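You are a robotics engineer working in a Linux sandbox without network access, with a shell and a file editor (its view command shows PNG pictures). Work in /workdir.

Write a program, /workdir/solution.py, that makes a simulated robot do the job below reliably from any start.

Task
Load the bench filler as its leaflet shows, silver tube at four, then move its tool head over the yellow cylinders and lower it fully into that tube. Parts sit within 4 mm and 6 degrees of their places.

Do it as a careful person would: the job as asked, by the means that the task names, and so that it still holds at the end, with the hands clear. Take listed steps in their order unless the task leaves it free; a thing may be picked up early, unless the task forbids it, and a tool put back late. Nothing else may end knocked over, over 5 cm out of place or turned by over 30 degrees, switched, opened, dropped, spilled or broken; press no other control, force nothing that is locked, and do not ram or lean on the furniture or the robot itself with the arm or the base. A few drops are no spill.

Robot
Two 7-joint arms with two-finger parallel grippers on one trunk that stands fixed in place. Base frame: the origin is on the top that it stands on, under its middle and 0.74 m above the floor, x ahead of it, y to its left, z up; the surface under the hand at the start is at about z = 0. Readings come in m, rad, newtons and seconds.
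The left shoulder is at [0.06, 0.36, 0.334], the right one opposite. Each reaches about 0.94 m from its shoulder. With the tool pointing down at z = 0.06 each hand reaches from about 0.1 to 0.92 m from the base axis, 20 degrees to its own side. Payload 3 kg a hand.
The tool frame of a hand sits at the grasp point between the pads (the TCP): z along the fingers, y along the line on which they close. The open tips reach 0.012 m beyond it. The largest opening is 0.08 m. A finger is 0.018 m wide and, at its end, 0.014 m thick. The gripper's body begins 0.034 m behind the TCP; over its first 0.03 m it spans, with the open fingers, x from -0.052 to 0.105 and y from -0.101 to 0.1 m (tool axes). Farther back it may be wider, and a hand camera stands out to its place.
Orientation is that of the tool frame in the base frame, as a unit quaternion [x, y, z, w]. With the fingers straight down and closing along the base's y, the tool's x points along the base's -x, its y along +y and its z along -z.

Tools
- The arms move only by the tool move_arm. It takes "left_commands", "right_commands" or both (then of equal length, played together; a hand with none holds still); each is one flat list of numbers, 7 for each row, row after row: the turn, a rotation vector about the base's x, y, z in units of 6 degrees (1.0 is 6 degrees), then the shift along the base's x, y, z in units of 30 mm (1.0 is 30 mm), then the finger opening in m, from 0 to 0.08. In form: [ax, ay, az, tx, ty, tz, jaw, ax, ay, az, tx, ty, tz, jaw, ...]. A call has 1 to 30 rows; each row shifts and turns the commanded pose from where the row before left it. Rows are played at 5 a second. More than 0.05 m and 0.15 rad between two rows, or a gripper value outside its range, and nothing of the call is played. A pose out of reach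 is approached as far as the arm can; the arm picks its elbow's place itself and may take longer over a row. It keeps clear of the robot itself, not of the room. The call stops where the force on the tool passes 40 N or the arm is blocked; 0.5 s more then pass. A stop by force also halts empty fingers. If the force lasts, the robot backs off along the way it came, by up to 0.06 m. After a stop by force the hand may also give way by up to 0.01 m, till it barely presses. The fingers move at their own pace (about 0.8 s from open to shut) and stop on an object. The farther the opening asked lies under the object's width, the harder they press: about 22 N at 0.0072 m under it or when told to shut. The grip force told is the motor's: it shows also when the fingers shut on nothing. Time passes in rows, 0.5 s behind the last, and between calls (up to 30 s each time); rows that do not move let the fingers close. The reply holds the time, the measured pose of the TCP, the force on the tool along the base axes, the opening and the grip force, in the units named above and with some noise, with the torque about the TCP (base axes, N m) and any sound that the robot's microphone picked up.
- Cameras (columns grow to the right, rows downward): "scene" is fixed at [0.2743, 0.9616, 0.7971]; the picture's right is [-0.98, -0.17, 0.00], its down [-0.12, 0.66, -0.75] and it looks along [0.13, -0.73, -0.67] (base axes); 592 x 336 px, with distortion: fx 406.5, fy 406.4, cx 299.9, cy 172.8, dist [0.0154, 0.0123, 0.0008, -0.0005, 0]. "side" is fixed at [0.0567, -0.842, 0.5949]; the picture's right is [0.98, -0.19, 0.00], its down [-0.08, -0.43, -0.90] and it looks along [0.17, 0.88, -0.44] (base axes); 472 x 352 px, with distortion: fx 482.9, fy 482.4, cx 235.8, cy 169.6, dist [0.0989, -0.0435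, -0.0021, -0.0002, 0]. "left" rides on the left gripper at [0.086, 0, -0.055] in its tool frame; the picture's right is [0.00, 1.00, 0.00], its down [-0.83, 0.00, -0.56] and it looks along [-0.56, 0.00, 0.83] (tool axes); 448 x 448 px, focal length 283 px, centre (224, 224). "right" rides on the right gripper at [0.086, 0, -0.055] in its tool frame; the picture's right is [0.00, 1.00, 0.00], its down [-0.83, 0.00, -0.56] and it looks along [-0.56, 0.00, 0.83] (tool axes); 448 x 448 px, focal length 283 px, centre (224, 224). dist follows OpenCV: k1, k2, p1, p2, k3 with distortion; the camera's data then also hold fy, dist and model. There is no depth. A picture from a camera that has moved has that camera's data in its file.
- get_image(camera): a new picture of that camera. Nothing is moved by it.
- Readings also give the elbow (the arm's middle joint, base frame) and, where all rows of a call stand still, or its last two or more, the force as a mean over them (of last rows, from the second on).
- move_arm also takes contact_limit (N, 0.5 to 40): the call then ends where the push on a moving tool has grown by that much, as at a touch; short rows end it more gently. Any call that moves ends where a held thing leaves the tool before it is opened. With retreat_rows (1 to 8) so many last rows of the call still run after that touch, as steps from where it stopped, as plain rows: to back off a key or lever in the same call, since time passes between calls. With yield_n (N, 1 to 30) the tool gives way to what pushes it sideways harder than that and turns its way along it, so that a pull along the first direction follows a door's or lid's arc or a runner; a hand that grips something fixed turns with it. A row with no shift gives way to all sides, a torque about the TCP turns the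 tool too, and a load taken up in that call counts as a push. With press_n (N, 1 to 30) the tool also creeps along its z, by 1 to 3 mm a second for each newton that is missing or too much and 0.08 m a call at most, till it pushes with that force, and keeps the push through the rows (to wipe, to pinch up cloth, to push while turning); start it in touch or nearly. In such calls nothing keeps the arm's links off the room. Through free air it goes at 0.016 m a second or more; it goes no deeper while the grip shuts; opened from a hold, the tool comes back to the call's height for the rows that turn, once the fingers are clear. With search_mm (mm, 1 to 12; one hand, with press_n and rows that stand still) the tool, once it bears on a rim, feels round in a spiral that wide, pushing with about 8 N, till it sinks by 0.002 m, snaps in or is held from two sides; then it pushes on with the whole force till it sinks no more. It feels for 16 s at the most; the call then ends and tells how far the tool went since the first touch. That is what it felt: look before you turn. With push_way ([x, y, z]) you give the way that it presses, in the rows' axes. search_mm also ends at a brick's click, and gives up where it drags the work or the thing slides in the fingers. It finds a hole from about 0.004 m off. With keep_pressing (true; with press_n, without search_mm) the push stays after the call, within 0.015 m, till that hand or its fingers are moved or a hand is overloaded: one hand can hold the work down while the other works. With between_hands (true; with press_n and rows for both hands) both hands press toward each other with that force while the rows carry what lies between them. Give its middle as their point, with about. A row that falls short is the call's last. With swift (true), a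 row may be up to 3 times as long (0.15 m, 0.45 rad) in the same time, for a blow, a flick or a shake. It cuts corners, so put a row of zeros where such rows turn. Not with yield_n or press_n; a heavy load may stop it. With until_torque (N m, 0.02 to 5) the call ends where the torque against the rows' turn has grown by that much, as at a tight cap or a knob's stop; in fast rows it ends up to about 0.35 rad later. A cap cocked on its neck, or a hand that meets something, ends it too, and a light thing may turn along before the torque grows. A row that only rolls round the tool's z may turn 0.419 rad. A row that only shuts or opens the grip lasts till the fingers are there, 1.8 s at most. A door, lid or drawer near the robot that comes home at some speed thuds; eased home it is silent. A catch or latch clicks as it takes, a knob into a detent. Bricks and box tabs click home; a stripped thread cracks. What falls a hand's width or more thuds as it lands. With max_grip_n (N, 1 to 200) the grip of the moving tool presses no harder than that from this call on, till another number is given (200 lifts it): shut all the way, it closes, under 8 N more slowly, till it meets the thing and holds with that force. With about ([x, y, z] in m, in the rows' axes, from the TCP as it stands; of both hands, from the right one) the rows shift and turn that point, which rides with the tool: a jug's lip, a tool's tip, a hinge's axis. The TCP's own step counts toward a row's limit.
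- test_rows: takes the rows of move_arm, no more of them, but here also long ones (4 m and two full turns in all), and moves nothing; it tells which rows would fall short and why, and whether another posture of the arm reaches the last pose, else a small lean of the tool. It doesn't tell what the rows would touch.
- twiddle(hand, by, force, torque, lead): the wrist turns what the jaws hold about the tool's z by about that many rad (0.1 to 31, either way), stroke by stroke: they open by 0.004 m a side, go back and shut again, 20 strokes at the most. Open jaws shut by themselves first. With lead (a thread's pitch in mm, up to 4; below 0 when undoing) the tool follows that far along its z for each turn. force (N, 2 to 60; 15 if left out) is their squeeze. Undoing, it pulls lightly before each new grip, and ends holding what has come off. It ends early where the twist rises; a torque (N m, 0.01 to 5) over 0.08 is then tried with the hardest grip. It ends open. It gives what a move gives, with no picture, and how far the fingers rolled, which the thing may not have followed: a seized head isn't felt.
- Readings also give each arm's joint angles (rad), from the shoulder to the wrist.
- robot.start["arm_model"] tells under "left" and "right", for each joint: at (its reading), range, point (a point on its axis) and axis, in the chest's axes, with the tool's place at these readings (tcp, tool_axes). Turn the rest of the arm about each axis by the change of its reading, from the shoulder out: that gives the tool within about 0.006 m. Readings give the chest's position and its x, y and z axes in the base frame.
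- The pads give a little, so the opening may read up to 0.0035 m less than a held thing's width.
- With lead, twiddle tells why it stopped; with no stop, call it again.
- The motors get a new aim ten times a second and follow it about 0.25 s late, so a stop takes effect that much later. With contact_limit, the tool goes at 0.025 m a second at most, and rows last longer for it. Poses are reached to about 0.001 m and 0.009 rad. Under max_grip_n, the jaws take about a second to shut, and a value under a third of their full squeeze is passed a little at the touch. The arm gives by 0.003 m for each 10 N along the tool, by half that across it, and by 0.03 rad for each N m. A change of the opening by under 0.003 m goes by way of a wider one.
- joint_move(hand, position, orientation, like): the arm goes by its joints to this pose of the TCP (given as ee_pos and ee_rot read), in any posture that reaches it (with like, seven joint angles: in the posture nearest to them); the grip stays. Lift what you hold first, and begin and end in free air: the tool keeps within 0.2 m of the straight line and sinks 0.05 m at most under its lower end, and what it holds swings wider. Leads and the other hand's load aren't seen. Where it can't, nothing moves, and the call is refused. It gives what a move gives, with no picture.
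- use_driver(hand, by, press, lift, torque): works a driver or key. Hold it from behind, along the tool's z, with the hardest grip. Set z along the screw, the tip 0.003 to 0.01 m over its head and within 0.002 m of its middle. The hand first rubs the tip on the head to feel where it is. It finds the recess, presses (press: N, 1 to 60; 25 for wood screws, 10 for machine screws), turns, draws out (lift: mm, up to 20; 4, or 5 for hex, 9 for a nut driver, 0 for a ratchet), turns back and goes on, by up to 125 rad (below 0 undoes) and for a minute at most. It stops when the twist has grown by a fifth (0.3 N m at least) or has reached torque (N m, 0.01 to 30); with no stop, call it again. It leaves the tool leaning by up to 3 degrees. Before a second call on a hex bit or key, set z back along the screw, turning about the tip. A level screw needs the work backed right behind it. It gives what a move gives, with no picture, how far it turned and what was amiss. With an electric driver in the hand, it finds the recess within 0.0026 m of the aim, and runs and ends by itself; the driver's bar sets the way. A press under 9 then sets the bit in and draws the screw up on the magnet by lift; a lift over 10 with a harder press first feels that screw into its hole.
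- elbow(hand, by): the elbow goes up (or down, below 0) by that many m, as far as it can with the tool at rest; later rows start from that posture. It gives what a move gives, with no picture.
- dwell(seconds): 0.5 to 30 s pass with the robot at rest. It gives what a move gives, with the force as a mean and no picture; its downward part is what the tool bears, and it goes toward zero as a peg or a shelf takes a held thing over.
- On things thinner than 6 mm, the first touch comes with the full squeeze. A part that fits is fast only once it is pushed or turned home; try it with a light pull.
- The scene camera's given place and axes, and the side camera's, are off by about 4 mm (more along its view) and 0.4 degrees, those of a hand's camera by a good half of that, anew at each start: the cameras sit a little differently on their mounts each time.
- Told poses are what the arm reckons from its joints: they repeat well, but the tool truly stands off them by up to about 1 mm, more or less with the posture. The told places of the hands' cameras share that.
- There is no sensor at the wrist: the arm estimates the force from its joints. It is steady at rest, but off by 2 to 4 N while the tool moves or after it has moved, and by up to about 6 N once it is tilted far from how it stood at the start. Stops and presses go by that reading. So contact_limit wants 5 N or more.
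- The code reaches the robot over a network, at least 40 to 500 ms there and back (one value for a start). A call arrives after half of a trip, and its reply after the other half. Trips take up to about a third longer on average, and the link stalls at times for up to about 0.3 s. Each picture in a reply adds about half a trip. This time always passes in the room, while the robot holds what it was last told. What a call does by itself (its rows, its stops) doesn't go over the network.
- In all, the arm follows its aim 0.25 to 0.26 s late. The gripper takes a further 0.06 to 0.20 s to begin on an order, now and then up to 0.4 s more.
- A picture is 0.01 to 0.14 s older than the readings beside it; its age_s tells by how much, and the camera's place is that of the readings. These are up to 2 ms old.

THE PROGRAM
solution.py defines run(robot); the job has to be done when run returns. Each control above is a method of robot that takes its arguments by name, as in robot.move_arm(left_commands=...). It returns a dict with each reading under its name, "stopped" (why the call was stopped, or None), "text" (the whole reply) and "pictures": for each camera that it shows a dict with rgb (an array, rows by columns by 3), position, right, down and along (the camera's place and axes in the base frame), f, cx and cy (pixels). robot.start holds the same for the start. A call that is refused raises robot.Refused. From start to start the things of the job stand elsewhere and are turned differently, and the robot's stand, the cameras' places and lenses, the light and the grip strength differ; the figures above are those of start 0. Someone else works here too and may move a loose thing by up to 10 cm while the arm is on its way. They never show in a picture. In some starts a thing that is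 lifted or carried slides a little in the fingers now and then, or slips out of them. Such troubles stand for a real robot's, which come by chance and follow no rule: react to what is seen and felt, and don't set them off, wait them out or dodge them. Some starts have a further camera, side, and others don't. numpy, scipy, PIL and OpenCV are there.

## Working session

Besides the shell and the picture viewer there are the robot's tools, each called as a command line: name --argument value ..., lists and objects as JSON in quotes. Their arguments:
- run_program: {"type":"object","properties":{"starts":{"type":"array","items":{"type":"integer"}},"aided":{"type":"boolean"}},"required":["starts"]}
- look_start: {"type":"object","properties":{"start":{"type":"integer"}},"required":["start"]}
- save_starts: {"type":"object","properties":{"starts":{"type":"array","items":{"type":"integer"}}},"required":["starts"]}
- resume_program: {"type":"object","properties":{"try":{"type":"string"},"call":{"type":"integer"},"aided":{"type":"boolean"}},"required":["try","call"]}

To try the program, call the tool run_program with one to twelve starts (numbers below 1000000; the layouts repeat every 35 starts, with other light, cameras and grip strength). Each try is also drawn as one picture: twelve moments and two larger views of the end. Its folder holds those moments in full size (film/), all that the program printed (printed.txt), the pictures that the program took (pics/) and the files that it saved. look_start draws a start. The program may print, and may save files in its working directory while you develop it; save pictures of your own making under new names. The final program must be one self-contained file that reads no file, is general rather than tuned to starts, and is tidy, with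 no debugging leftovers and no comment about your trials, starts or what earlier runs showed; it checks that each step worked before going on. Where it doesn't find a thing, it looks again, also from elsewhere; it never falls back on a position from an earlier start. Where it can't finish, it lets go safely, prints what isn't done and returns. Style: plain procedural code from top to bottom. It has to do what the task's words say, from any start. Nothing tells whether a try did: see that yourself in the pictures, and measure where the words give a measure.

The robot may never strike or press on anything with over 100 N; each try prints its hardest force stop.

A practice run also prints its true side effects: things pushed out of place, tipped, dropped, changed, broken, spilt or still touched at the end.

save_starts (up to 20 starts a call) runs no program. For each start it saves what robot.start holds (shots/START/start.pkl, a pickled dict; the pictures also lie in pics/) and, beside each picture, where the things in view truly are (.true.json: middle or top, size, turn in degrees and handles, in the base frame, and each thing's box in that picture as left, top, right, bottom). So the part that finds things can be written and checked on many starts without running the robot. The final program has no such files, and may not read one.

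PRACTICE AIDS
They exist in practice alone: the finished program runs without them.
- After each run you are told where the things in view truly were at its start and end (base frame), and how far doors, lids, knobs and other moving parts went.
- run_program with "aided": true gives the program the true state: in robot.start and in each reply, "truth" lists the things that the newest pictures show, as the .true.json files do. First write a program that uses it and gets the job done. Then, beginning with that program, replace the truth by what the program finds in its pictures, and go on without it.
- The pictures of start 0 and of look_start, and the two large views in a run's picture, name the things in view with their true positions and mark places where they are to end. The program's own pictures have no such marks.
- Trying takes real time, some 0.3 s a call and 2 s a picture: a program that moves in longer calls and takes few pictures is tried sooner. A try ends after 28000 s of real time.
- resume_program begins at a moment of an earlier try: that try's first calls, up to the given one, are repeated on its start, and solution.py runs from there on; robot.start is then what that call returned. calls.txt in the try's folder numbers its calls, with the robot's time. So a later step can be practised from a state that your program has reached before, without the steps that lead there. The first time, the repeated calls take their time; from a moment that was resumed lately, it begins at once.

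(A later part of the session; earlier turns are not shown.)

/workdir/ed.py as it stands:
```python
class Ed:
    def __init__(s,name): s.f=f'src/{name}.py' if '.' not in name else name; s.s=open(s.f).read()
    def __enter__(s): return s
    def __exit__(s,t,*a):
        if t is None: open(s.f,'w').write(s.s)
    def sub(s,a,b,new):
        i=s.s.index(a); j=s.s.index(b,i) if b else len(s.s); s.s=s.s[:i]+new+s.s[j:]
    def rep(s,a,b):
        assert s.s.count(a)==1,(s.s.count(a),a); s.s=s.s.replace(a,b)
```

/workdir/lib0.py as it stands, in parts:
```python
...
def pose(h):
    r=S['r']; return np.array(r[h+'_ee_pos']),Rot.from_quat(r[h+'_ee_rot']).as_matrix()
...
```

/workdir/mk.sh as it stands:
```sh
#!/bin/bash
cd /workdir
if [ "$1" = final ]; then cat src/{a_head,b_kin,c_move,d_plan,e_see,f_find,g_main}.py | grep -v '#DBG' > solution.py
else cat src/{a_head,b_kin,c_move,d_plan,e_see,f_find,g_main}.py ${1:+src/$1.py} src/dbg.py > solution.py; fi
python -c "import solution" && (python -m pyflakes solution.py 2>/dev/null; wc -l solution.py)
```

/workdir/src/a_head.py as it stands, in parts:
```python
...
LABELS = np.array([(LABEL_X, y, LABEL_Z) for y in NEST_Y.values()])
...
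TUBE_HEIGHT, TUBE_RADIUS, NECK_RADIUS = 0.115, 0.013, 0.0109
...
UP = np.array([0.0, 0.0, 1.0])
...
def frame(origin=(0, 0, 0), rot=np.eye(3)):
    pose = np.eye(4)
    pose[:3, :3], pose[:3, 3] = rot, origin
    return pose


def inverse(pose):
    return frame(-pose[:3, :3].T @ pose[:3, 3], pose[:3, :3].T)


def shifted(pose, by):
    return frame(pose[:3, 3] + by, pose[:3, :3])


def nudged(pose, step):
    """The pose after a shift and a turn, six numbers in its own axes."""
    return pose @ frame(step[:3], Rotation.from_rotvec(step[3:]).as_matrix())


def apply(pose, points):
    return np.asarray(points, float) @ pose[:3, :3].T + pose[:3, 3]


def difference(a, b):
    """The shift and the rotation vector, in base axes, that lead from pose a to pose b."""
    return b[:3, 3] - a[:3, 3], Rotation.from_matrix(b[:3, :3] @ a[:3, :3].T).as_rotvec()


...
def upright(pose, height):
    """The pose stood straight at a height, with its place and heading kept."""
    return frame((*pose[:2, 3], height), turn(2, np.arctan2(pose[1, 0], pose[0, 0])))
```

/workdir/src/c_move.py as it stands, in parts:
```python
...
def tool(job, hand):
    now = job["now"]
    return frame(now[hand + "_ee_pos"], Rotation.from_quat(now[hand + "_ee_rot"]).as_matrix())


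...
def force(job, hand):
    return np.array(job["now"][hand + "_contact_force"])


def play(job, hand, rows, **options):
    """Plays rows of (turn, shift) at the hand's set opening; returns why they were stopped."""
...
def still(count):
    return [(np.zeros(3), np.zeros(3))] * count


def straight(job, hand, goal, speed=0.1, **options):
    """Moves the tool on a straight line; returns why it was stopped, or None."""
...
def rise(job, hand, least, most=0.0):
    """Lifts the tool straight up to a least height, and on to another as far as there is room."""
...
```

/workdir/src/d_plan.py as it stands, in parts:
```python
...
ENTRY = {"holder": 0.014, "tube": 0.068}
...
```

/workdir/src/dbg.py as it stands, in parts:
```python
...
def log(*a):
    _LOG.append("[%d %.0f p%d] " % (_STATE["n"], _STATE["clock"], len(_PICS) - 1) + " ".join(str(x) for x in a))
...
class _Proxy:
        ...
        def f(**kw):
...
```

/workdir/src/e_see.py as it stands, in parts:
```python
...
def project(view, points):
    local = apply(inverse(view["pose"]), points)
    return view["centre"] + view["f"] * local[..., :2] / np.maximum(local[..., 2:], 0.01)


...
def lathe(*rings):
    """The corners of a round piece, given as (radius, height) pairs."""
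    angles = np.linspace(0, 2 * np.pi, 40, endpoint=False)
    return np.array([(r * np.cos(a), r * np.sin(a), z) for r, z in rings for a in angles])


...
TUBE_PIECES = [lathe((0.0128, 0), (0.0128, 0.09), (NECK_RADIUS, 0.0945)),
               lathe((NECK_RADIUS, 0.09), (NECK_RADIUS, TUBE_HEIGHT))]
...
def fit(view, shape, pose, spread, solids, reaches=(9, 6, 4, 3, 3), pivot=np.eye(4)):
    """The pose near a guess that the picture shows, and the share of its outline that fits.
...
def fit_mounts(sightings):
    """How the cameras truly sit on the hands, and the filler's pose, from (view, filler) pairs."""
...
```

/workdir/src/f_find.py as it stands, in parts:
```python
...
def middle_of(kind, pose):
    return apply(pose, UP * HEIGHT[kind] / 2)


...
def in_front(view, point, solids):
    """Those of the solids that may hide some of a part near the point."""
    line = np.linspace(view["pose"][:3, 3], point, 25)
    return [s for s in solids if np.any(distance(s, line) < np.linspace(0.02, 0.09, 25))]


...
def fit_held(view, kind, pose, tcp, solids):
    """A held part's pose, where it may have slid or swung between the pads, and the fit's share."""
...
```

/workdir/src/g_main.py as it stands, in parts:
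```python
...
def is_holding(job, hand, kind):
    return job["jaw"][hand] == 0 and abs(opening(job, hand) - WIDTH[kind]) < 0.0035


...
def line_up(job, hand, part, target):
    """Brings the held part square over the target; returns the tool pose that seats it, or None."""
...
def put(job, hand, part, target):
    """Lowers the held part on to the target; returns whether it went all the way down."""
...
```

```bash
cd /workdir; cat src/f_find.py
```

```text
# ---------------------------------------------------------------- finding the parts

HEIGHT = {"holder": HOLDER_HEIGHT, "tube": TUBE_HEIGHT}
INSIDE = {"holder": lathe((0.022, 0.008), (0.015, 0.03), (0.015, 0.045), (0.015, 0.06))[::5],
          "tube": lathe(*[(0.005, z) for z in np.linspace(0.01, 0.11, 11)])[::10]}
LYING = {"holder": frame(UP * 0.025, turn(1, np.pi / 2 + 0.09)) @ frame(-UP * HOLDER_HEIGHT / 2),
         "tube": frame(UP * TUBE_RADIUS, turn(1, np.pi / 2)) @ frame(-UP * TUBE_HEIGHT / 2)}
FLOORS = {"rack": RACK_TOP, "tray": NEST_RIM, "plate": PLATE_TOP}
STILL_THERE, SURE, CERTAIN = 0.35, 0.48, 0.7
DULLEST_SILVER, BRIGHTEST_BLACK = 0.62, 0.77
CELL = 0.0016

# For each way that a part may rest: how far it may be off a guess, and its score's handicap.
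STATES = {"seated": ([0.001, 0.001, 2e-5, 0.002, 0.002, 0.01], 0.0),
          "standing": ([0.008, 0.008, 5e-5, 0.001, 0.001, 0.3], 0.08),
          "lying": ([0.008, 0.008, 1e-4, 0.002, 0.002, 0.3], 0.12),
          "free": ([0.008, 0.008, 0.008, 0.2, 0.2, 0.2], 0.22)}

# A loose tube's fit is tried again from nearby: with another slope, moved along, moved aside.
REFINEMENTS = ((0, 0, 0.008), (0.45, 0.024, 0), (0.2, 0.011, 0))


def parts_of(job, kind):
    return [part for part in job["parts"] if part["kind"] == kind]


def forget(job, part):
    job["parts"] = [other for other in job["parts"] if other is not part]
    job["last seen"] = middle_of(part["kind"], part["pose"])
    log("  forget", part["kind"], part["name"], job["last seen"])  #DBG


def middle_of(kind, pose):
    return apply(pose, UP * HEIGHT[kind] / 2)


def seat(filler, kind, nest):
    return filler @ frame((0, NEST_Y[nest], NEST_FLOOR + BORE_FLOOR * (kind == "tube")))


def rack_slots(job):
    return [job["filler"] @ frame((RACK_X + k * RACK_PITCH, RACK_Y, RACK_FLOOR))
            for k in range(-2, 3)]


def sockets(job, kind):
    """All places that are made for a part to stand in."""
    return [seat(job["filler"], kind, nest) for nest in NEST_Y] + rack_slots(job) * (kind == "tube")


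def aligned(kind, target, pose):
    """The target, turned about its axis as near to the pose as the part's symmetry allows."""
    rot = target[:3, :3].T @ pose[:3, :3]
    spin = np.arctan2(rot[1, 0] - rot[0, 1], rot[0, 0] + rot[1, 1])
    if kind == "holder":
        spin = np.round(spin / (np.pi / 2)) * np.pi / 2
    return target @ frame(rot=turn(2, spin))


def nests_for(part):
    return [nest for nest in NEST_Y
            if part["kind"] == "holder" or part["silver"] == (nest == SILVER_NEST)]


def seated_at(job, part):
    """The nest in which a part sits as it should, or None."""
    for nest in nests_for(part):
        place = aligned(part["kind"], seat(job["filler"], part["kind"], nest), part["pose"])
        shift, swing = difference(place, part["pose"])
        if length(shift[:2]) < 0.0045 and abs(shift[2]) < 0.002 and length(swing) < 0.07:
            return nest
    return None


def loose(job, kind):
    return [part for part in parts_of(job, kind) if seated_at(job, part) is None]


def unfilled(job, kind):
    return sorted(set(NEST_Y) - {seated_at(job, part) for part in parts_of(job, kind)})


def in_front(view, point, solids):
    """Those of the solids that may hide some of a part near the point."""
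    line = np.linspace(view["pose"][:3, 3], point, 25)
    return [s for s in solids if np.any(distance(s, line) < np.linspace(0.02, 0.09, 25))]


def shows(view, kind, pose, solids, share):
    """Whether a part would lie within the picture, with that share of it unhidden."""
    points = apply(pose, INSIDE[kind])
    return (in_picture(view, project(view, points)).all()
            and visible(view, points, solids).mean() > share)


def flank(view, pose, solids):
    """The brightness along the visible side of a tube, against that of its surroundings."""
    side = unit(apply(inverse(pose), view["pose"][:3, 3]) * [1, 1, 0]) * TUBE_RADIUS
    points = apply(pose, [turn(2, (-0.6, 0, 0.6)) @ side + UP * z
                          for z in np.linspace(0.008, 0.105, 14)])
    points = points[visible(view, points[:, 1], solids)]
    return np.median(sample(view["light"], project(view, points)), axis=1) / view["white"]


def on_table(job, point):
    x, y, _ = apply(inverse(job["filler"]), point)
    return -0.5 < x < 0.42 and -1.1 < y < 0.48


def floor_at(job, point):
    """The height of the table under a point, or of the rack, tray or plate that stands there."""
    solids, low = filler_solids(job), point * [1, 1, 0] + UP * 0.004
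    return next((top for name, top in FLOORS.items() if distance(solids[name], low) < 0), 0.0)


def over_floor(job, view, pixel, height):
    """The first point on a line of sight that is no more than a height over the floor there."""
    for floor in FLOORS.values():
        point = on_level(view, pixel, floor + height)
        if floor_at(job, point) >= floor:
            return point
    return on_level(view, pixel, height)


def can_rest(kind, pose, solids):
    """Whether a part would be borne on both sides of its middle, and not be sunk into anything."""
    body = part_balls(kind, pose)
    gap = np.min([body[:, 2]] + [distance(s, body[:, :3]) for s in solids], axis=0) - body[:, 3]
    props = (body[gap < 0.008, :2] - middle_of(kind, pose)[:2]) @ unit(pose[:2, 2])
    return gap.min() > -0.014 and np.any(props > -0.015) and np.any(props < 0.015)


def judge(view, kind, guess, state, solids):
    """A part near a guess, as far off it as its state allows, with a score of up to 1."""
    spread, handicap = STATES[state]
    middle = middle_of(kind, guess)
    reach = max((spread[0] + 0.003) * view["f"] / length(middle - view["pose"][:3, 3]), 5)
    shape = "sunk holder" if (kind, state) == ("holder", "seated") else kind
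    pose, share = fit(view, shape, guess, spread, solids, (*np.geomspace(reach, 4, 4), 3, 3),
                      inverse(guess) @ frame(middle))
    inside = apply(pose, INSIDE[kind])
    pixels = project(view, inside[visible(view, inside, solids)])
    yellow = sample(view["yellow"], pixels) > HUE + 0.07
    share *= np.sum(yellow == (kind == "holder")) / max(len(yellow), 0.3 * len(inside))
    if kind == "tube":
        light = flank(view, pose, solids)
        share *= len(light) > 2 and np.mean(np.abs(light - np.median(light)) < 0.2) ** 2
    if state != "seated":
        share *= min(1, 0.6 + 0.5 * len(yellow) / len(inside)) - 0.4 * (not can_rest(kind, pose, solids))
    return {"kind": kind, "pose": pose, "state": state, "score": share - handicap}


def best_of(view, kind, guesses, solids, best=None):
    """The part that fits best of (pose, state) guesses; a good fit spares the unlikelier states."""
    for guess, state in sorted(guesses, key=lambda guess: STATES[guess[1]][1]):
        if not best or state == best["state"] or best["score"] < 0.96 - 1.5 * STATES[state][1]:
            part = judge(view, kind, guess, state, solids)
            if not best or part["score"] > best["score"]:
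                best = part
    return best


def locate(job, view, kind, guesses, solids):
    """The part that the picture shows at the place of some guesses, or None."""
    near = [(socket, "seated") for socket in sockets(job, kind)
            if length(middle_of(kind, socket) - middle_of(kind, guesses[0][0])) < 0.03]
    part = best_of(view, kind, near + [guess for guess in guesses if guess[1] != "seated"], solids)
    for slope, along, aside in REFINEMENTS * (kind == "tube"):
        if part["state"] in ("lying", "free") and part["score"] > STILL_THERE:
            middle, axis = middle_of(kind, part["pose"]), part["pose"][:3, 2]
            shift = axis * along + unit(np.cross(axis, middle - view["pose"][:3, 3])) * aside
            guesses = [guess for s in (0, -1, 1) for guess in
                       tube_poses(job, view, middle + s * shift, axis, {0, -slope, slope})]
            part = best_of(view, kind, guesses, solids, part)
    if part["score"] > 0.3: log("  locate", kind, part["state"], "%.2f" % part["score"], against(kind, part["pose"]))  #DBG
    return part if part["score"] > SURE else None


def laid(kind, middle, heading, lean):
    """The pose of a part whose axis leans from the upright toward a heading."""
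    return frame(middle, turn(2, heading) @ turn(1, lean)) @ frame(-UP * HEIGHT[kind] / 2)


def holder_poses(job, view, pixel):
    """The (pose, state) guesses for a holder whose middle is seen at a pixel."""
    return [(laid("holder", over_floor(job, view, pixel, height), heading, lean), state)
            for state, lean, height, headings in (("standing", 0, 0.035, (0, 30, 60)),
                                                  ("lying", 1.66, 0.025, range(0, 360, 30)),
                                                  ("free", 0.15, 0.035, range(0, 360, 90)),
                                                  ("free", 1.57, 0.025, range(0, 360, 30)),
                                                  ("free", 0.7, 0.035, range(0, 360, 45)))
            for heading in np.radians(headings)]


def holder_guesses(job, view):
    """The guesses for each yellow patch that no known holder accounts for."""
    mask = np.uint8(ndimage.binary_fill_holes(view["yellow"] > HUE + 0.07))
    for _ in range(8):
        for part, corners in itertools.product(parts_of(job, "holder"), HOLDER_PIECES):
            pixels = project(view, apply(part["pose"], corners * [1.1, 1.1, 1]))
            cv2.fillConvexPoly(mask, cv2.convexHull(pixels.astype(np.int32)), 0)
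        depth = cv2.distanceTransform(np.pad(mask, 1), cv2.DIST_L2, 5)[1:-1, 1:-1]
        pixel = peaks_of(cv2.GaussianBlur(depth, (0, 0), 3), 3, 1)[0]
        point = on_level(view, pixel, HOLDER_HEIGHT / 2)
        radius = depth[pixel[1], pixel[0]]
        if radius < 5:
            return
        cv2.circle(mask, pixel.tolist(), int(1.5 * radius), 0, -1)
        if radius * length(point - view["pose"][:3, 3]) / view["f"] > 0.015 and on_table(job, point):
            yield holder_poses(job, view, pixel)


def from_above(view, image, plane, cells):
    """The image as it lies on a level plane, in square cells round the plane's origin."""
    corners = block(both(20), both(20), [0])
    warp = cv2.getPerspectiveTransform(np.float32(project(view, apply(plane, corners * CELL))),
                                       np.float32(corners[:, :2] + cells / 2))
    return cv2.warpPerspective(image, warp, (cells, cells), borderMode=cv2.BORDER_REPLICATE)


def edge_runs(flat, run, slack):
    """For each cell, how much of a run along its row has an edge within some cells of it."""
    flat = cv2.blur(flat, (7, 1))
    edge = cv2.absdiff(np.roll(flat, 1, 0), np.roll(flat, -1, 0))
    edge = np.minimum(edge / 0.1, 1) * (edge >= cv2.dilate(edge, np.ones((5, 1))))
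    return cv2.blur(cv2.dilate(edge, np.ones((2 * slack + 1, 1))), (int(run / CELL) | 1, 1))


def bars(view, height, likely):
    """(score, middle, axis) of tube-sized bars at about a height, among the likely pixels."""
    middle, found = on_level(view, view["centre"], height), []
    cells = 2 * int(min(length(middle - view["pose"][:3, 3]), 0.35) / CELL)
    half, reach = round(TUBE_RADIUS / CELL), round(TUBE_HEIGHT / 2 / CELL)
    for heading in np.radians(np.arange(0, 180, 7.5)):
        plane = frame(middle, turn(2, heading))
        flat = from_above(view, view["light"], plane, cells)
        side, end = edge_runs(flat, 0.075, 1), edge_runs(flat.T, 0.015, 6).T
        sides = np.sqrt(np.abs(np.roll(side, half, 0) * np.roll(side, -half, 0)))
        beyond = np.roll(sides, 2 * reach, 1) + np.roll(sides, -2 * reach, 1)
        score = ((sides - beyond / 4) * (1 + np.roll(end, reach, 1) + np.roll(end, -reach, 1)) / 3
                 * cv2.blur(from_above(view, likely, plane, cells), (2 * reach - 3, half + 3)))
        found += [(score[cell[1], cell[0]], apply(plane, [*(cell - cells / 2) * CELL, 0]), plane[:3, 0])
                  for cell in peaks_of(score, reach, 4)]
    return found


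def mouths(view):
    """The pixels of dark spots that have the size of a standing tube's mouth."""
    radius = NECK_RADIUS * view["f"] / max(view["pose"][2, 3] - TUBE_HEIGHT, 0.1)
    dark, far = cv2.GaussianBlur(view["dark"], (0, 0), radius / 3), int(1.5 * radius)
    ring = cv2.circle(np.zeros((2 * far + 1,) * 2, np.uint8), (far, far), far, 1)
    return peaks_of(dark - cv2.dilate(dark, ring), 2 * far, 20)


def tube_poses(job, view, middle, axis, slopes):
    """The (pose, state) guesses that look about like a tube with this middle and this axis."""
    sight, pixel = unit(middle - view["pose"][:3, 3]), project(view, middle)
    low, level = over_floor(job, view, pixel, TUBE_RADIUS), np.cross(np.cross(axis, sight), UP)
    tries = [(low, level, "lying"), (low, -level, "lying"),
             (over_floor(job, view, pixel, TUBE_HEIGHT / 2), UP, "standing")]
    tries += [(middle, sign * (axis + sight * slope), "free") for slope in slopes for sign in (1, -1)]
    return [(laid("tube", point, np.arctan2(y, x), np.arctan2(np.hypot(x, y), z)), state)
            for point, (x, y, z), state in tries]


def doubtful(part):
    return part["kind"] == "tube" and part["state"] != "seated" and part["score"] < CERTAIN


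def sure_parts(job, kind):
    return [part for part in parts_of(job, kind) if not doubtful(part)]


def missing_shades(job):
    """The least and the most brightness that a missing tube may have."""
    silver = [tube["silver"] for tube in sure_parts(job, "tube")]
    return (DULLEST_SILVER if silver.count(False) >= len(NEST_Y) - 1 else 0,
            BRIGHTEST_BLACK if any(silver) else np.inf)


def tube_guesses(job, view):
    """The guesses for each socket, for each dark mouth and for the best bars."""
    for socket in sockets(job, "tube"):
        yield [(socket, "seated")]
    for pixel in mouths(view):
        foot = over_floor(job, view, pixel, TUBE_HEIGHT) - UP * TUBE_HEIGHT
        if on_table(job, foot):
            yield [(frame(foot), "standing"), (frame(foot), "free")]
    least, most = np.multiply(missing_shades(job), view["white"]) - 0.08
    likely = np.float32((view["yellow"] < HUE) & (view["light"] > least) & (view["light"] < most))
    found = [bar for height in (0.015, 0.05, 0.09) if height < view["pose"][2, 3] - 0.08
             for bar in bars(view, height, likely) if bar[0] > 0.22 and on_table(job, bar[1])]
    solids, tried = scenery({**job, "parts": []}, FLOORS), []
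    for _, middle, axis in sorted(found, key=lambda bar: -bar[0]):
        pixel = project(view, middle)
        if (len(tried) < 10 and all(length(on_level(view, pixel, p[2]) - p) > 0.02 for p in tried)
                and visible(view, middle[None], solids)[0]):
            tried.append(middle)
            yield tube_poses(job, view, middle, axis, (0, -0.6, 0.6, -1.4, 1.4))


def admit_tubes(job, found):
    """Fills up the sure tubes with the likeliest of the rest, and marks the silver one."""
    least, most = missing_shades(job)
    known, found = sure_parts(job, "tube"), found + list(filter(doubtful, job["parts"]))
    job["parts"], new = parts_of(job, "holder") + known, []
    for tube in sorted(found, key=lambda tube: (doubtful(tube), -tube["score"])):
        if (least < tube["shine"] < most and len(known + new) < len(NEST_Y)
                and not part_at(job, "tube", tube["pose"])):
            job["parts"].append(tube)
            new.append(tube)
    if new and most == np.inf:
        brightest = max(new, key=lambda tube: (not doubtful(tube), tube["shine"]))
        limit = DULLEST_SILVER if len(known + new) == len(NEST_Y) else BRIGHTEST_BLACK
        for tube in new:
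            tube["silver"] = bool(tube is brightest and tube["shine"] > limit)
    log("  shine", [(round(float(t["shine"]), 2), round(float(t["score"]), 2), t["silver"]) for t in new]) if new else None  #DBG


def part_at(job, kind, pose):
    """The known part that takes up a place, or None."""
    for part in parts_of(job, kind):
        if distance(part_solids(part)[0], middle_of(kind, pose)) < 0.35 * WIDTH[kind]:
            return part
    return None


def discover(job, view, kind):
    """Adds the parts of a kind that the picture shows and that are not known yet."""
    def is_new(pose):
        sight = unit(view["pose"][:3, 3] - middle_of(kind, pose))
        return (not part_at(sure, kind, pose) and shows(view, kind, pose, solids, 0.3)
                and (kind == "holder" or abs(sight @ pose[:3, 2]) < 0.955))

    tubes = []
    for guesses in (holder_guesses if kind == "holder" else tube_guesses)(job, view):
        sure = {**job, "parts": sure_parts(job, "holder") + sure_parts(job, "tube")}
        solids = in_front(view, middle_of(kind, guesses[0][0]), scenery(sure))
        guesses = [guess for guess in guesses if is_new(guess[0])]
        part = guesses and locate(job, view, kind, guesses, solids)
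        if part and is_new(part["pose"]) and all(
                length(middle_of(kind, part["pose"]) - place) > 0.005 for place in job["disproved"]):
            part.update(name=next(job["names"]), silver=False)
            if kind == "holder":
                job["parts"].append(part)
            else:
                tubes.append({**part, "shine": np.median(flank(view, part["pose"], solids))})
    if kind == "tube":
        admit_tubes(job, tubes)


def review(job, view, parts):
    """Measures anew those of the parts that should be in plain view, or forgets them."""
    for part in parts:
        kind, pose, state = part["kind"], part["pose"], part["state"]
        solids = in_front(view, middle_of(kind, pose), scenery(job, [part["name"]]))
        if not shows(view, kind, pose, solids, 0.45):
            continue
        if state == "seated" and seated_at(job, part):
            log("  check", kind, seated_at(job, part), "%.2f" % judge(view, kind, pose, state, solids)["score"])  #DBG
            if judge(view, kind, pose, state, solids)["score"] > STILL_THERE:
                continue
        guesses = [(pose, state), (pose, "free")]
        if kind == "holder":
            guesses += holder_poses(job, view, project(view, middle_of(kind, pose)))
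        found = locate(job, view, kind, guesses, solids)
        if found:
            part.update(found)
        else:
            forget(job, part)
            job["disproved"].append(job["last seen"])


def fit_held(view, kind, pose, tcp, solids):
    """A held part's pose, where it may have slid or swung between the pads, and the fit's share."""
    axes = np.column_stack([np.cross(tcp[:3, 1], pose[:3, 2]), tcp[:3, 1], pose[:3, 2]])
    pads = frame(tcp[:3, 3], Rotation.from_matrix(axes).as_matrix())
    solids = in_front(view, middle_of(kind, pose), solids)
    fits = [fit(view, kind, shifted(nudged(pads, [0, 0, 0, 0, swing, 0]), -UP * slide)
                @ inverse(pads) @ pose, [0.004, 0.0007, 0.005, 0.015, 0.1, 0.05], solids,
                (16, 11, 7, 4, 3, 3), inverse(pose) @ pads)
            for slide in (0, 0.006, 0.014) for swing in (0, -0.12, 0.12, -0.28, 0.28)]
    best = max(share for _, share in fits)
    return next(found for found in fits if found[1] > best - 0.02)
```

```bash
cd /workdir; cat t21.py t23.py; cat data.py sim.py t_plan.py
```

```text
from dev import *
from multiprocessing import Pool
import glob
from scipy.spatial.transform import Rotation
M=S.SHAPES['tube']
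S.SHAPES['rev']={'colour':M['colour'],'dark':M['dark']}; S.SHAPES['col']={'colour':M['colour']}
def fh(view,shape,pose,tcp,solids,spread,reaches,off=(0,0)):
    axes=np.column_stack([np.cross(tcp[:3,1],pose[:3,2]),tcp[:3,1],pose[:3,2]]); pads=S.frame(tcp[:3,3],Rotation.from_matrix(axes).as_matrix())
    return S.fit(view,shape,S.shifted(S.nudged(pads,[0,0,0,0,off[1],0]),-S.UP*off[0])@S.inverse(pads)@pose,spread,solids,reaches,S.inverse(pose)@pads)
W=[0.004,0.0007,0.005,0.015,0.1,0.05]; N=[0.001,0.0005,0.005,0.008,0.1,0.05]; T=[.0003,.0003,.0003,.003,.003,.01]; RE=(16,11,7,4,3,3)
V={f'{sh} {n}':(sh,sp,re,off) for sh in('tube','rev','col') for n,sp,re,off in(('wide',W,RE,(0,0)),('wide off',W,RE,(.003,.05)),('narrow',N,RE,(0,0)),('narrow off',N,RE,(.003,.05)),('tight',T,(3,3),(0,0)))}
def one(d):
    P=load(d); job=calib(P); out=[]
    for p in P[:100]:
        if p['tag']!='held tube' or P[p['i']-1]['tag']=='held tube' and P[p['i']-2]['tag']=='held tube': continue
        v=view(job,p); h=p['cam']
        if S.opening(job,h)<0.02: continue
        t=closest(job,p,'tube'); tcp=S.tool(job,h); sol=S.in_front(v,t['centre'],tsolids(job,p,t))
        if t['tilt']>3: continue
        g=S.frame(tcp[:3,3]-[0,0,.102])
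        for k,(sh,sp,re,off) in V.items():
            pose,s=fh(v,sh,g,tcp,sol,sp,re,off); out.append((t['name'][6]+' '+k,s,*1000*(S.middle_of('tube',pose)-t['centre'])))
    return out
D={}
for r in Pool(2).map(one,sorted(glob.glob('runs/01[78]_*'))):
    for k,*x in r: D.setdefault(k,[]).append(x)
np.set_printoptions(precision=2)
for k in sorted(D): A=np.array(D[k]); print(k.ljust(18),len(A),'share',np.percentile(A[:,0],[5,50]),'mean',A[:,1:].mean(0),'sd',A[:,1:].std(0))
from dev import *
from multiprocessing import Pool
from scipy.optimize import least_squares
import glob
def fm(sightings,px,sp,vs):
    n=len(sightings)
    def unpack(x): return ({"left":S.nudged(np.eye(4),x[:6]),"right":S.nudged(np.eye(4),x[6:12])},S.nudged(S.upright(sightings[0][1],0.0),x[12:18]))
    def misses(x):
        m,f=unpack(x)
        p=[S.project({**v,"pose":S.shifted(v["pose"],x[18+3*i:21+3*i])@m[v["hand"]]},S.apply(f,S.LABELS))-S.project(v,S.apply(seen,S.LABELS)) for i,(v,seen) in enumerate(sightings)]
        return np.append(np.ravel(p)/px,x/spread)
    spread=np.array(sp*2+[0.02,0.02,0.0006,0.001,0.001,0.05]+[vs]*3*n)
    x=least_squares(misses,0*spread,x_scale=spread).x
    return unpack(x),x,px*np.sqrt((misses(x)[:10*n].reshape(n,10)**2).mean(1))
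V={'old':(0.4,[.002,.002,.004,.003,.003,.003],1e-6),'b':(0.25,[.0025,.0025,.005,.004,.004,.004],1e-6),'c':(0.15,[.0025,.0025,.005,.004,.004,.004],3e-4)}
def one(d):
    P=load(d); job=mkjob(); W=[view(job,p) for p in P if p['tag']=='cal']; si=[(v,f) for v in W for f in [S.spot_filler(v)] if f is not None]; out={}
    for k,a in V.items():
        (job['mount'],job['filler']),x,r=fm(si,*a); E={'left':[],'right':[]}
        for p in P[:60]:
            if p['tag']!='hover holder' and not(p['tag']=='hover tube'): continue
            kd=p['tag'][6:]; v=view(job,p); t=closest(job,p,kd)
            if t['tilt']>1 or t['foot_top_z'][0]>0.007: continue
            f=S.judge(v,kd,tpose(t),'standing',[s for s in S.in_front(v,t['centre'],tsolids(job,p,t))]); E[p['cam']].append(1000*S.length((S.middle_of(kd,f['pose'])-t['centre'])[:2]))
        out[k]=(np.median(E['left']),np.median(E['right']) if E['right'] else 0,x,r)
    return d,out,''.join(v['hand'][0] for v,_ in si),len(W)
np.set_printoptions(precision=2)
for d,o,h,n in Pool(2).imap(one,sorted(glob.glob('runs/01[78]_*'))):
    print(d[5:],h,n,*[f'{k} {o[k][0]:.1f} {o[k][1]:.1f} |' for k in o],o['b'][3],(1000*o['c'][2][6:9]).round(1),np.degrees(o['c'][2][9:12]))
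import pickle,glob,numpy as np,cv2
from mont import mont
RUNS={int(d.split('start')[1]):d for d in sorted(glob.glob('runs/01[23]_start*'))}
def load(s):
    P=pickle.load(open((RUNS[s] if isinstance(s,int) else s)+'/P.pkl','rb'))
    for i,p in enumerate(P): p['tag']=p.get('notes',[{}])[0].get('tag',''); p['i']=i
    return P
def up(p): return np.ascontiguousarray(p['pic']['rgb'][::-1,::-1,::-1])
def things(p): return p['truth']['things'] if isinstance(p['truth'],dict) else p['truth']
# kinematic stand-in for planning tests
from dev import *
from tab2 import truth
import pickle,itertools
from scipy.spatial.transform import Rotation
D0=pickle.load(open('shots/0/start.pkl','rb'))
def setq(job,h,q):
    T=S.tool_at(job,h,q); job['now'].update({h+'_joint angles':q,h+'_ee_pos':T[:3,3],h+'_ee_rot':Rotation.from_matrix(T[:3,:3]).as_quat()}); job['aim'][h]=T
def setjaw(job,h,w): job['now'][h+'_gripper_width']=job['jaw'][h]=w
def newjob(y0):
    job=mkjob(); job.update(now={},aim={},jaw={},range=np.array(D0['arm_model']['left']['range']),trouble={h:[] for h in S.HANDS},busy='right',random=np.random.default_rng(0),filler=S.frame((0.36,y0-0.255,0)))
    job['last seen']=None
    for h in S.HANDS: setq(job,h,S.PARKED); setjaw(job,h,0.08)
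    return job
def add(job,kind,pose,state,silver=False):
    p=dict(name=next(job['names']),kind=kind,pose=pose,state=state,silver=silver); job['parts'].append(p); return p
def layout(s):
    T=truth(s); y0=round([t for t in T if 'tube' in t['name']][0]['centre'][1]-0.12,3); job=newjob(y0)
    for t in T:
        if 'yellow cyl' in t['name']: add(job,'holder',S.frame((*t['centre'][:2],0),S.turn(2,np.radians(t['yaw']))),'standing')
    for i,g in enumerate(S.rack_slots(job)): add(job,'tube',g,'seated',i==1)
    return job,y0
def yawlean(pose): return int(round(np.degrees(np.arctan2(-pose[0,1],pose[1,1])))),int(round(np.degrees(np.arctan2(-pose[2,0],-pose[2,2]))))
def move(job,plan):
    h,part=plan['hand'],plan['part']; kind=part['kind']; out={}
    setq(job,S.OTHER[h],S.PARKED); job['busy']=h; setjaw(job,h,S.PICK_JAW[kind])
    stops=[]
    def swing(job,hand,q): stops.append(q); setq(job,hand,q); return True
    S.swing_to=swing
    ok=S.travel(job,h,plan['hover']); setq(job,h,plan['hover']); S.forget(job,part); grip=S.inverse(plan['pose'])@part['pose']; setjaw(job,h,S.WIDTH[kind])
    poses=[plan['target']@S.frame(rot=S.turn(2,np.radians(sp)))@S.inverse(grip) for sp in range(0,360,S.SYMMETRY[kind])]
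    o=S.plan_hovers(job,h,poses,S.PUT_JAW[kind],S.LEAST_RISE[kind],S.RISE[kind]); txt=f'{h[0]}{plan["cost"]:.1f}{yawlean(plan["pose"])}'
    if not ok: txt+='NOROUTE1'
    if not o: txt+='NOPUT'
    else:
        del stops[:]; ok=S.travel(job,h,o[0][3],S.part_balls(kind,grip)); setq(job,h,o[0][3])
        Q=[plan['hover']]+stops; path=np.vstack([[S.apply(S.tool_at(job,h,q),grip[:3,3]) for q in np.linspace(a,b,8)] for a,b in zip(Q,Q[1:])]) if ok else np.zeros((1,3))
        txt+=f'>{yawlean(o[0][2])[0]} r{100*(S.tool_at(job,h,o[0][3])-o[0][2])[2,3]:.0f} n{len(stops)} z{100*path[:,2].max():.0f}'+('' if ok else 'NOROUTE2'); job['path']=path
    part['pose']=plan['target']; part['state']='seated'; job['parts'].append(part)
    return txt.replace(', ',',')
def reach(job,plan):
    h=plan['hand']; setq(job,S.OTHER[h],S.PARKED); job['busy']=h; setjaw(job,h,0)
    def swing(job,hand,q): setq(job,hand,q); return True
    S.swing_to=swing
    return S.travel(job,h,plan['hover'])
from sim import *
from multiprocessing import Pool
def one(s):
    job,y0=layout(s); out=[f'{s} y0={y0}']; t=time.time()
    for kind in('holder','tube'):
        while S.loose(job,kind):
            plan=S.next_move(job,kind)
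            if not plan: out.append('NOPLAN'); break
            out.append(move(job,plan))
            if len(out)>16: break
        out.append('\n   ')
    return ' | '.join(out[:-1])+f' {time.time()-t:.0f}s'
for r in Pool(2).imap(one,[int(a) for a in sys.argv[1:]]): print(r)
```

```bash
cd /workdir; cat dev.py; OMP_NUM_THREADS=1 python t21.py 2>&1 | grep -v ' col '; grep -h 'held share' runs/018_*/log.txt | grep -v 'yaw -\?[0-9]*\.[1-9]' | head -20 | cut -c1-170
```

```text
import sys,types,time,numpy as np,cv2
from data import *
np.set_printoptions(precision=4,suppress=True,linewidth=200)
def build(names=('a_head','b_kin','c_move','d_plan','e_see','f_find','g_main')):
    m=types.ModuleType('S'); m.log=lambda *a:(print(*a) if m.VERBOSE else None); m.VERBOSE=False; m.note=lambda **k:None; m.against=lambda *a:''
    for n in names: exec(compile(open(f'src/{n}.py').read(),f'src/{n}.py','exec'),m.__dict__)
    return m
S=build()
class R:
    def __init__(s,p): s.p=p
    def dwell(s,seconds): return s.p['now']
    def get_image(s,camera): return {'pictures':{camera:s.p['pic']}}
def mkjob():
    return dict(mount={h:np.eye(4) for h in S.HANDS},shoulder={'left':np.array([.06,.36,.334]),'right':np.array([.06,-.36,.334])},carriage=0.255,lowered=0,parts=[],filler=None,disproved=[],names=__import__('itertools').count())
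def view(job,p):
    job['robot']=R(p); job['now']=p['now']; return S.shoot(job,p['cam'])
def draw(p,v,items,scale=1,crop=None):
    I=cv2.resize(np.ascontiguousarray(p['pic']['rgb'][...,::-1]),None,fx=scale,fy=scale,interpolation=cv2.INTER_CUBIC); c=None
    for shape,pose,solids,col in items:
        for ch,pieces in S.SHAPES[shape].items():
            pts,n=S.outline(v,pose,pieces,solids,np.zeros((0,2))); px=(S.project(v,S.apply(pose,pts))+0.5)*scale-0.5
            if c is None: c=(S.project(v,S.apply(pose,np.vstack(pieces)))+0.5)*scale; c=(c.min(0)+c.max(0))/2
            for u in px: cv2.circle(I,tuple(np.round(u).astype(int)),0,col,-1)
    if crop: I=cv2.getRectSubPix(I,crop,tuple(np.round(c)+0.5))
    return np.ascontiguousarray(I[::-1,::-1])
def calib(P,job=None):
    job=job or mkjob()
    V=[view(job,p) for p in P if p['tag']=='cal']; job['mount'],job['filler']=S.fit_mounts([(v,f) for v in V for f in [S.spot_filler(v)] if f is not None])
    return job
def tpose(t):
    return S.frame([*t['centre'][:2],t['foot_top_z'][0]],S.turn(2,np.radians(t['yaw'])))
def kind_of(t): return 'tube' if 'tube' in t['name'] else 'holder' if 'yellow cyl' in t['name'] else None
def closest(job,p,kind):
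    return min([t for t in things(p) if kind_of(t)==kind],key=lambda t:S.length(t['centre']-S.tool(job,p['cam'])[:3,3]+[0,0,.04]))
def tsolids(job,p,but=None):
    sol=list(S.filler_solids(job).values())+S.room_solids(job)
    for t in things(p):
        if kind_of(t) and t is not but and t['tilt']<20: sol+=S.part_solids(dict(kind=kind_of(t),pose=tpose(t)))
    return sol
def drawm(p,v,items,scale=3,crop=(300,300)):
    I=cv2.resize(np.ascontiguousarray(p['pic']['rgb'][...,::-1]),None,fx=scale,fy=scale,interpolation=cv2.INTER_CUBIC); c=None
    for shape,pose,solids in items:
        px=np.zeros((0,2))
        for ch,pieces in S.SHAPES[shape].items():
            pts,n=S.outline(v,pose,pieces,solids,px); px=S.project(v,S.apply(pose,pts)); pieces=list(S.SHAPES[shape].values())[-1]
            if c is None: c=(S.project(v,S.apply(pose,np.vstack(pieces)))+0.5)*scale; c=(c.min(0)+c.max(0))/2
            if not len(pts): continue
            sharp=ch in('yellow','red'); off,con=S.edges(v['colour' if sharp else ch],px,n,3)
            pol=(S.sample(v[ch],px-3*n)>S.HUE)&(S.sample(v[ch],px+3*n)<S.HUE+0.05) if sharp else con>-1
            for u,o,k,g in zip(px,off,con,pol):
                col=(255,0,255) if not g else (255,0,0) if k<0.06 else (0,255,0) if abs(o)<1.2 else (0,0,255)
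                cv2.circle(I,tuple(np.round((u+0.5)*scale-0.5).astype(int)),1,col,-1)
    if crop: I=cv2.getRectSubPix(I,crop,tuple(np.round(c)+0.5))
    return np.ascontiguousarray(I[::-1,::-1])
def label(I,t):
    cv2.putText(I,t,(3,14),0,0.45,(0,0,0),3); cv2.putText(I,t,(3,14),0,0.45,(255,255,255),1); return I
b rev narrow       90 share [0.69 0.87] mean [-0.46 -0.05  0.  ] sd [1.   0.95 0.73]
b rev narrow off   90 share [0.61 0.77] mean [-0.34 -0.31 -0.56] sd [1.38 1.22 1.92]
b rev tight        90 share [0.65 0.85] mean [ 0.24  0.1  -0.1 ] sd [0.56 0.58 0.75]
b rev wide         90 share [0.7  0.87] mean [-0.58 -0.16  0.14] sd [1.15 1.1  0.83]
b rev wide off     90 share [0.59 0.73] mean [-1.29 -0.64 -0.01] sd [2.09 1.53 2.24]
b tube narrow      90 share [0.67 0.78] mean [-0.79 -0.09  1.25] sd [1.19 0.96 1.29]
b tube narrow off  90 share [0.55 0.7 ] mean [-0.77 -0.44  0.73] sd [1.61 1.29 2.34]
b tube tight       90 share [0.55 0.71] mean [0.34 0.17 0.1 ] sd [0.61 0.59 0.68]
b tube wide        90 share [0.65 0.78] mean [-1.29 -0.43  1.84] sd [1.59 1.38 1.73]
b tube wide off    90 share [0.57 0.69] mean [-2.37 -1.    1.96] sd [2.87 1.97 3.17]
s rev narrow       24 share [0.73 0.79] mean [ 0.17 -0.04 -0.51] sd [0.41 0.58 0.85]
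s rev narrow off   24 share [0.62 0.79] mean [-0.02 -0.25 -0.55] sd [1.24 0.86 0.82]
s rev tight        24 share [0.55 0.77] mean [ 0.1  -0.05  0.11] sd [0.5  0.49 0.96]
s rev wide         24 share [0.72 0.8 ] mean [ 0.27 -0.04 -0.84] sd [0.46 0.72 1.02]
s rev wide off     24 share [0.61 0.8 ] mean [-0.04 -0.35 -0.61] sd [1.54 1.08 1.05]
s tube narrow      24 share [0.72 0.83] mean [0.19 0.28 0.88] sd [0.68 0.59 0.85]
s tube narrow off  24 share [0.61 0.84] mean [0.14 0.25 0.82] sd [1.02 0.93 0.85]
s tube tight       24 share [0.42 0.81] mean [ 0.07 -0.07  0.27] sd [0.48 0.56 0.99]
s tube wide        24 share [0.72 0.84] mean [0.27 0.5  1.18] sd [0.82 0.72 1.  ]
s tube wide off    24 share [0.59 0.84] mean [0.05 0.31 1.36] sd [1.83 1.32 0.98]
[185 268 p31]   held share 0.81 change [-1.  -0.6  2.7] [ 0.3 -0.5  0.3] true [0.36, 0.093, 0.186] err [-1.3 -1.2  1.9] tilt 0.7/0 yaw 0.0
[189 272 p32]   held share 0.79 change [ 1.4  0.9 -0.6] [ 0.4 -0.5 -0.3] true [0.362, 0.093, 0.151] err [-0.4 -0.4  1.6] tilt 0.5/1 yaw 0.0
[194 280 p33]   held share 0.83 change [-1.7 -1.   0.8] [-0.3  0.5  0.1] true [0.36, 0.093, 0.151] err [-1.2 -1.5  2.3] tilt 0.6/1 yaw 0.0
[200 306 p34]   held share 0.80 change [-1.   0.3 -0.3] [ 0.3  0.4 -0.2] true [0.359, 0.094, 0.148] err [-1.5 -1.9  2.3] tilt 0.5/1 yaw 0.0
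[203 308 p35]   held share 0.82 change [-0.5 -0.1  0.2] [-0.   0.2  0.2] true [0.36, 0.094, 0.148] err [-1.9 -1.3  2.9] tilt 0.3/1 yaw 0.0
[209 334 p36]   held share 0.80 change [-0.5 -0.3 -0. ] [-0.2  0.3 -0.4] true [0.359, 0.094, 0.148] err [-1.1 -1.7  2.4] tilt 0.5/1 yaw 0.0
[212 336 p37]   held share 0.83 change [-0.1 -0.4  0.1] [-0.2  0.  -0.3] true [0.36, 0.094, 0.149] err [-1.3 -1.3  2. ] tilt 0.5/1 yaw 0.0
[235 390 p40]   held share 0.81 change [0.6 0.4 0.3] [-0.2 -0.2  0.3] true [0.36, 0.17, 0.186] err [-0.4 -0.8 -0.5] tilt 0.3/0 yaw 0.0
[239 395 p41]   held share 0.83 change [-0.2  0.5  0.3] [-0.1  0.1  0.6] true [0.36, 0.169, 0.153] err [-0.4  0.   0.6] tilt 0.3/1 yaw 0.0
[261 433 p44]   held share 0.80 change [-1.3 -1.1  3.3] [ 0.  -0.6  1. ] true [0.36, 0.244, 0.186] err [-1.5 -1.   2.6] tilt 0.7/0 yaw 0.0
[265 437 p45]   held share 0.80 change [ 0.   0.3 -0. ] [ 0.1  0.  -0.2] true [0.361, 0.245, 0.151] err [-1.1 -1.   2.2] tilt 0.3/1 yaw 0.0
[270 446 p46]   held share 0.80 change [-0.3 -0.3  0. ] [-0.1  0.2 -0.3] true [0.361, 0.245, 0.15] err [-0.8 -1.2  3. ] tilt 0.3/1 yaw 0.0
[292 496 p49]   held share 0.79 change [-0.7 -0.4  3.1] [ 0.7 -0.6  0.4] true [0.36, 0.32, 0.186] err [-0.8 -0.9  2.4] tilt 1.1/1 yaw 0.0
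[296 500 p50]   held share 0.78 change [-0.5  0.1  0.2] [0.  0.2 0.1] true [0.362, 0.321, 0.151] err [-2.  -0.6  2.7] tilt 0.4/1 yaw 0.0
[301 510 p51]   held share 0.78 change [-0.1 -0.1 -0.1] [-0.1  0.1  0.6] true [0.362, 0.321, 0.15] err [-1.9 -1.1  2.8] tilt 0.2/1 yaw 0.0
[325 566 p54]   held share 0.95 change [-0.1 -0.2 -0.1] [-0.5 -0.1 -0.1] true [0.36, 0.396, 0.186] err [-0.4  0.9 -0.8] tilt 0.6/0 yaw 0.0
[329 570 p55]   held share 0.90 change [ 0.8 -0.7  0.1] [-0.4 -0.4 -0.1] true [0.361, 0.396, 0.154] err [-0.4  0.1 -0.7] tilt 0.6/0 yaw 0.0
[76 107 p15]   held share 0.82 change [ 0.1  0.  -0.1] [-0.  -0.2 -0.1] true [0.36, 0.272, 0.065] err [-0.5 -1.4 -0.4] tilt 0.2/1 yaw -0.0
[118 163 p22]   held share 0.94 change [ 0.5 -0.3  0.1] [-0.   0.6  0.2] true [0.361, 0.119, 0.101] err [-0.1 -0.2 -0.1] tilt 0.5/0 yaw 0.0
[174 248 p32]   held share 0.91 change [-0.1 -0.6  0.1] [-0.1  0.3  0.6] true [0.359, 0.043, 0.186] err [ 1.2 -0.3 -0.4] tilt 0.3/0 yaw 0.0
```

```bash
cd /workdir; cat > p1.py <<'EOF'
from ed import Ed
with Ed('e_see') as e:
    e.rep('''               lathe((NECK_RADIUS, 0.09), (NECK_RADIUS, TUBE_HEIGHT))]
''','''               lathe((NECK_RADIUS, 0.09), (NECK_RADIUS, TUBE_HEIGHT))]
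MOUTH = lathe((NECK_RADIUS - 0.001, TUBE_HEIGHT))
''')
    e.rep('''    "tube": {"dark": [lathe((NECK_RADIUS - 0.001, TUBE_HEIGHT))], "colour": TUBE_PIECES},
''','''    "tube": {"dark": [MOUTH], "colour": TUBE_PIECES},
    "held tube": {"colour": TUBE_PIECES, "dark": [MOUTH]},
''')
    e.rep('''# A shape lists channels, each with the convex pieces that together stand out in it.
''','''# A shape lists channels, each with the convex pieces that together stand out in it. Where two
# outlines run close together, the first one counts.
''')
    e.sub('def fit_mounts','def spot_head','''def fit_mounts(sightings):
    """How the cameras truly sit on the hands, and the filler's pose, from (view, filler) pairs."""
    def unpack(x):
        return ({"left": nudged(np.eye(4), x[:6]), "right": nudged(np.eye(4), x[6:12])},
                nudged(upright(sightings[0][1], 0.0), x[12:18]))

    def misses(x):
        mounts, filler = unpack(x)
        pixels = [project({**view, "pose": shifted(view["pose"], arm_error) @ mounts[view["hand"]]},
                          apply(filler, LABELS)) - project(view, apply(seen, LABELS))
                  for (view, seen), arm_error in zip(sightings, x[18:].reshape(-1, 3))]
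        return np.append(np.ravel(pixels) / 0.15, x / spread)

    spread = np.array([0.0025, 0.0025, 0.005, 0.004, 0.004, 0.004] * 2
                      + [0.02, 0.02, 0.0006, 0.001, 0.001, 0.05] + [0.0003] * 3 * len(sightings))
    x = least_squares(misses, 0 * spread, x_scale=spread).x
    log("mounts", (1000 * x[[0, 1, 2, 6, 7, 8]]).round(1), np.degrees(x[[3, 4, 5, 9, 10, 11]]).round(2), "rms %.2f" % (0.15 * misses(x)[:-len(x)].std()), unpack(x)[1][:3, 3], np.degrees(unpack(x)[1][1, 0]).round(2))  #DBG
    return unpack(x)


''')
with Ed('f_find') as e:
    e.sub('def fit_held',None,'''def fit_held(view, kind, pose, tcp, solids):
    """A held part's pose, where it may have slid or swung between the pads, and the fit's share.

    Of fits that are about as good, the one that assumes the least swing is taken.
    """
    shape, spread, as_good = HELD[kind]
    axes = np.column_stack([np.cross(tcp[:3, 1], pose[:3, 2]), tcp[:3, 1], pose[:3, 2]])
    pads = frame(tcp[:3, 3], Rotation.from_matrix(axes).as_matrix())
    solids, pivot = in_front(view, middle_of(kind, pose), solids), inverse(pose) @ pads
    fits = [fit(view, shape, pose, [2e-4, 2e-4, 0.002, 0.002, 0.002, 0.01], solids, (6, 4, 3, 3), pivot)]
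    fits += [fit(view, shape, shifted(nudged(pads, [0, 0, 0, 0, swing, 0]), -UP * slide)
                 @ inverse(pivot), spread, solids, (16, 11, 7, 4, 3, 3), pivot)
             for slide in (0, 0.006, 0.014) for swing in (0, -0.05, 0.05, -0.13, 0.13, -0.28, 0.28)]
    best = max(share for _, share in fits)
    return fits[0] if fits[0][1] > best - as_good else next(f for f in fits if f[1] > best - 0.02)


''')
    e.rep('''# A loose tube's fit''','''# For a held part: its shape, how far it may be off, and by how much equal fits may differ.
HELD = {"holder": ("holder", [0.004, 0.0007, 0.005, 0.015, 0.1, 0.05], 0.0),
        "tube": ("held tube", [0.001, 0.0005, 0.005, 0.008, 0.1, 0.05], 0.08)}

# A loose tube's fit''')
with Ed('g_main') as e:
    e.rep('if share > 0.6 else target','if share > 0.7 else target')
    e.sub('def put(','def has_room','''def put(job, hand, part, target):
    """Lowers the held part on to the target; returns whether it went all the way down."""
    kind = part["kind"]
    for attempt in range(4):
        goal = line_up(job, hand, part, target)
        if goal is None:
            break
        log("  before", (1000 * difference(goal, tool(job, hand))[0]).round(1), np.degrees(difference(goal, tool(job, hand))[1]).round(2))  #DBG
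        straight(job, hand, shifted(goal, -UP * 0.002), 0.02, contact_limit=6)
        if attempt and is_holding(job, hand, kind) and (tool(job, hand) - goal)[2, 3] > HOME[kind]:
            play(job, hand, still(2), press_n=8, search_mm=4, push_way=[0, 0, -1])
            job["aim"][hand] = tool(job, hand)
        log("  down", (1000 * difference(goal, tool(job, hand))[0]).round(1), force(job, hand))  #DBG
        if not is_holding(job, hand, kind):
            break
        if (tool(job, hand) - goal)[2, 3] < HOME[kind]:
            return True
        rise(job, hand, goal[2, 3] + ENTRY[kind])
    return False


''')
    e.rep('''    back = -0.1 * (tool(job, hand) - pose)[:3, 3] * [1, 1, 0]
    straight(job, hand, shifted(job["aim"][hand], back))
''','''    straight(job, hand, shifted(pose, UP * (tool(job, hand) - pose)[2, 3]), 0.05)
''')
with Ed('d_plan') as e:
    e.rep('''LEAST_RISE = {''','''HOME = {"holder": 0.002, "tube": 0.006}
LEAST_RISE = {''')
EOF
python p1.py; ./mk.sh; grep -h 'target share' runs/01[78]_*/log.txt | awk '{print $6}' | sort -n | awk '{a[NR]=$1} END{print a[1],a[int(NR*.05)],a[int(NR*.15)],a[int(NR*.25)],a[int(NR*.5)],NR}'; sed -n 170,190p runs/018_start2/calls.txt | cut -c1-150; python -c "import mujoco" ; cat t_held.py | head -30
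```

```text
1895 solution.py
0.51 0.75 0.83 0.87 0.93 286
170 241.5 s move_arm
171 244.0 s joint_move
172 246.6 s joint_move
173 247.9 s dwell
174 248.0 s get_image
175 249.5 s move_arm
176 250.7 s move_arm
177 251.9 s dwell
178 252.0 s get_image
179 253.5 s move_arm
180 258.0 s move_arm
181 259.2 s move_arm
182 261.1 s move_arm
183 262.2 s dwell
184 262.3 s get_image
185 264.6 s move_arm
186 267.3 s joint_move
187 269.0 s joint_move
188 270.4 s joint_move
189 271.5 s move_arm
190 272.6 s dwell
from dev import *
from multiprocessing import Pool
def one(s):
    P=load(s); job=calib(P); E=[]; ims=[]
    for p in P:
        if p['tag'] in('shut holder','over holder'):
            kind=p['tag'].split()[1]; v=view(job,p); t=closest(job,p,kind); T=S.tool(job,p['cam']); job['filler']=job['fillers'][p['cam']]; sol=tsolids(job,p,t)
            if p['tag'].startswith('shut'): grip=S.inverse(T)@tpose(t); continue
            if S.opening(job,p['cam'])<.02: continue
            t0=time.time(); G,sh=S.fit_held(v,kind,T@grip,T,sol); dt=time.time()-t0
            F,fs,ex=S.fit(v,'tray',job['filler'],[.001,.001,3e-4,1e-5,1e-5,2e-3],[b for b in tsolids(job,p) if not np.allclose(b[1][2],0.011) or b[1][1]<.1],(5,3,3))
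            y0=round((job['filler'][1,3]+.255)/.05)*.05; TF=np.array([.36,y0-.255,0]); c=S.apply(G,(0,0,t['size'][2]/2))
            e=1000*(c-t['centre']); e1=1000*(S.apply(S.inverse(job['filler']),c)-(t['centre']-TF)); e2=1000*(S.apply(S.inverse(F),c)-(t['centre']-TF)); te=np.degrees(S.tilt(G))-t['tilt']
            if np.abs(e2).max()>1.7 or abs(te)>1.6 or sh<0.7: print(s,p['i'],e2.round(1),'tilt',t['tilt'],round(te,1),'sh %.2f'%sh,'tray %.2f'%fs); ims.append(draw(p,v,[(kind,G,sol,(0,0,255))],1,(260,380)))
            E.append([*e,*e1[:2],*e2[:2],te,sh,fs,ex,dt])
    return E,ims
R_=Pool(2).map(one,sorted(RUNS)); e=sum([r[0] for r in R_],[])
print(len(e),'\n',np.mean(e,0).round(2),'\n',np.std(e,0).round(2),np.min(e,0)[8:].round(2))
mont('v/a.png',sum([r[1] for r in R_],[])[:18],6,1)
```

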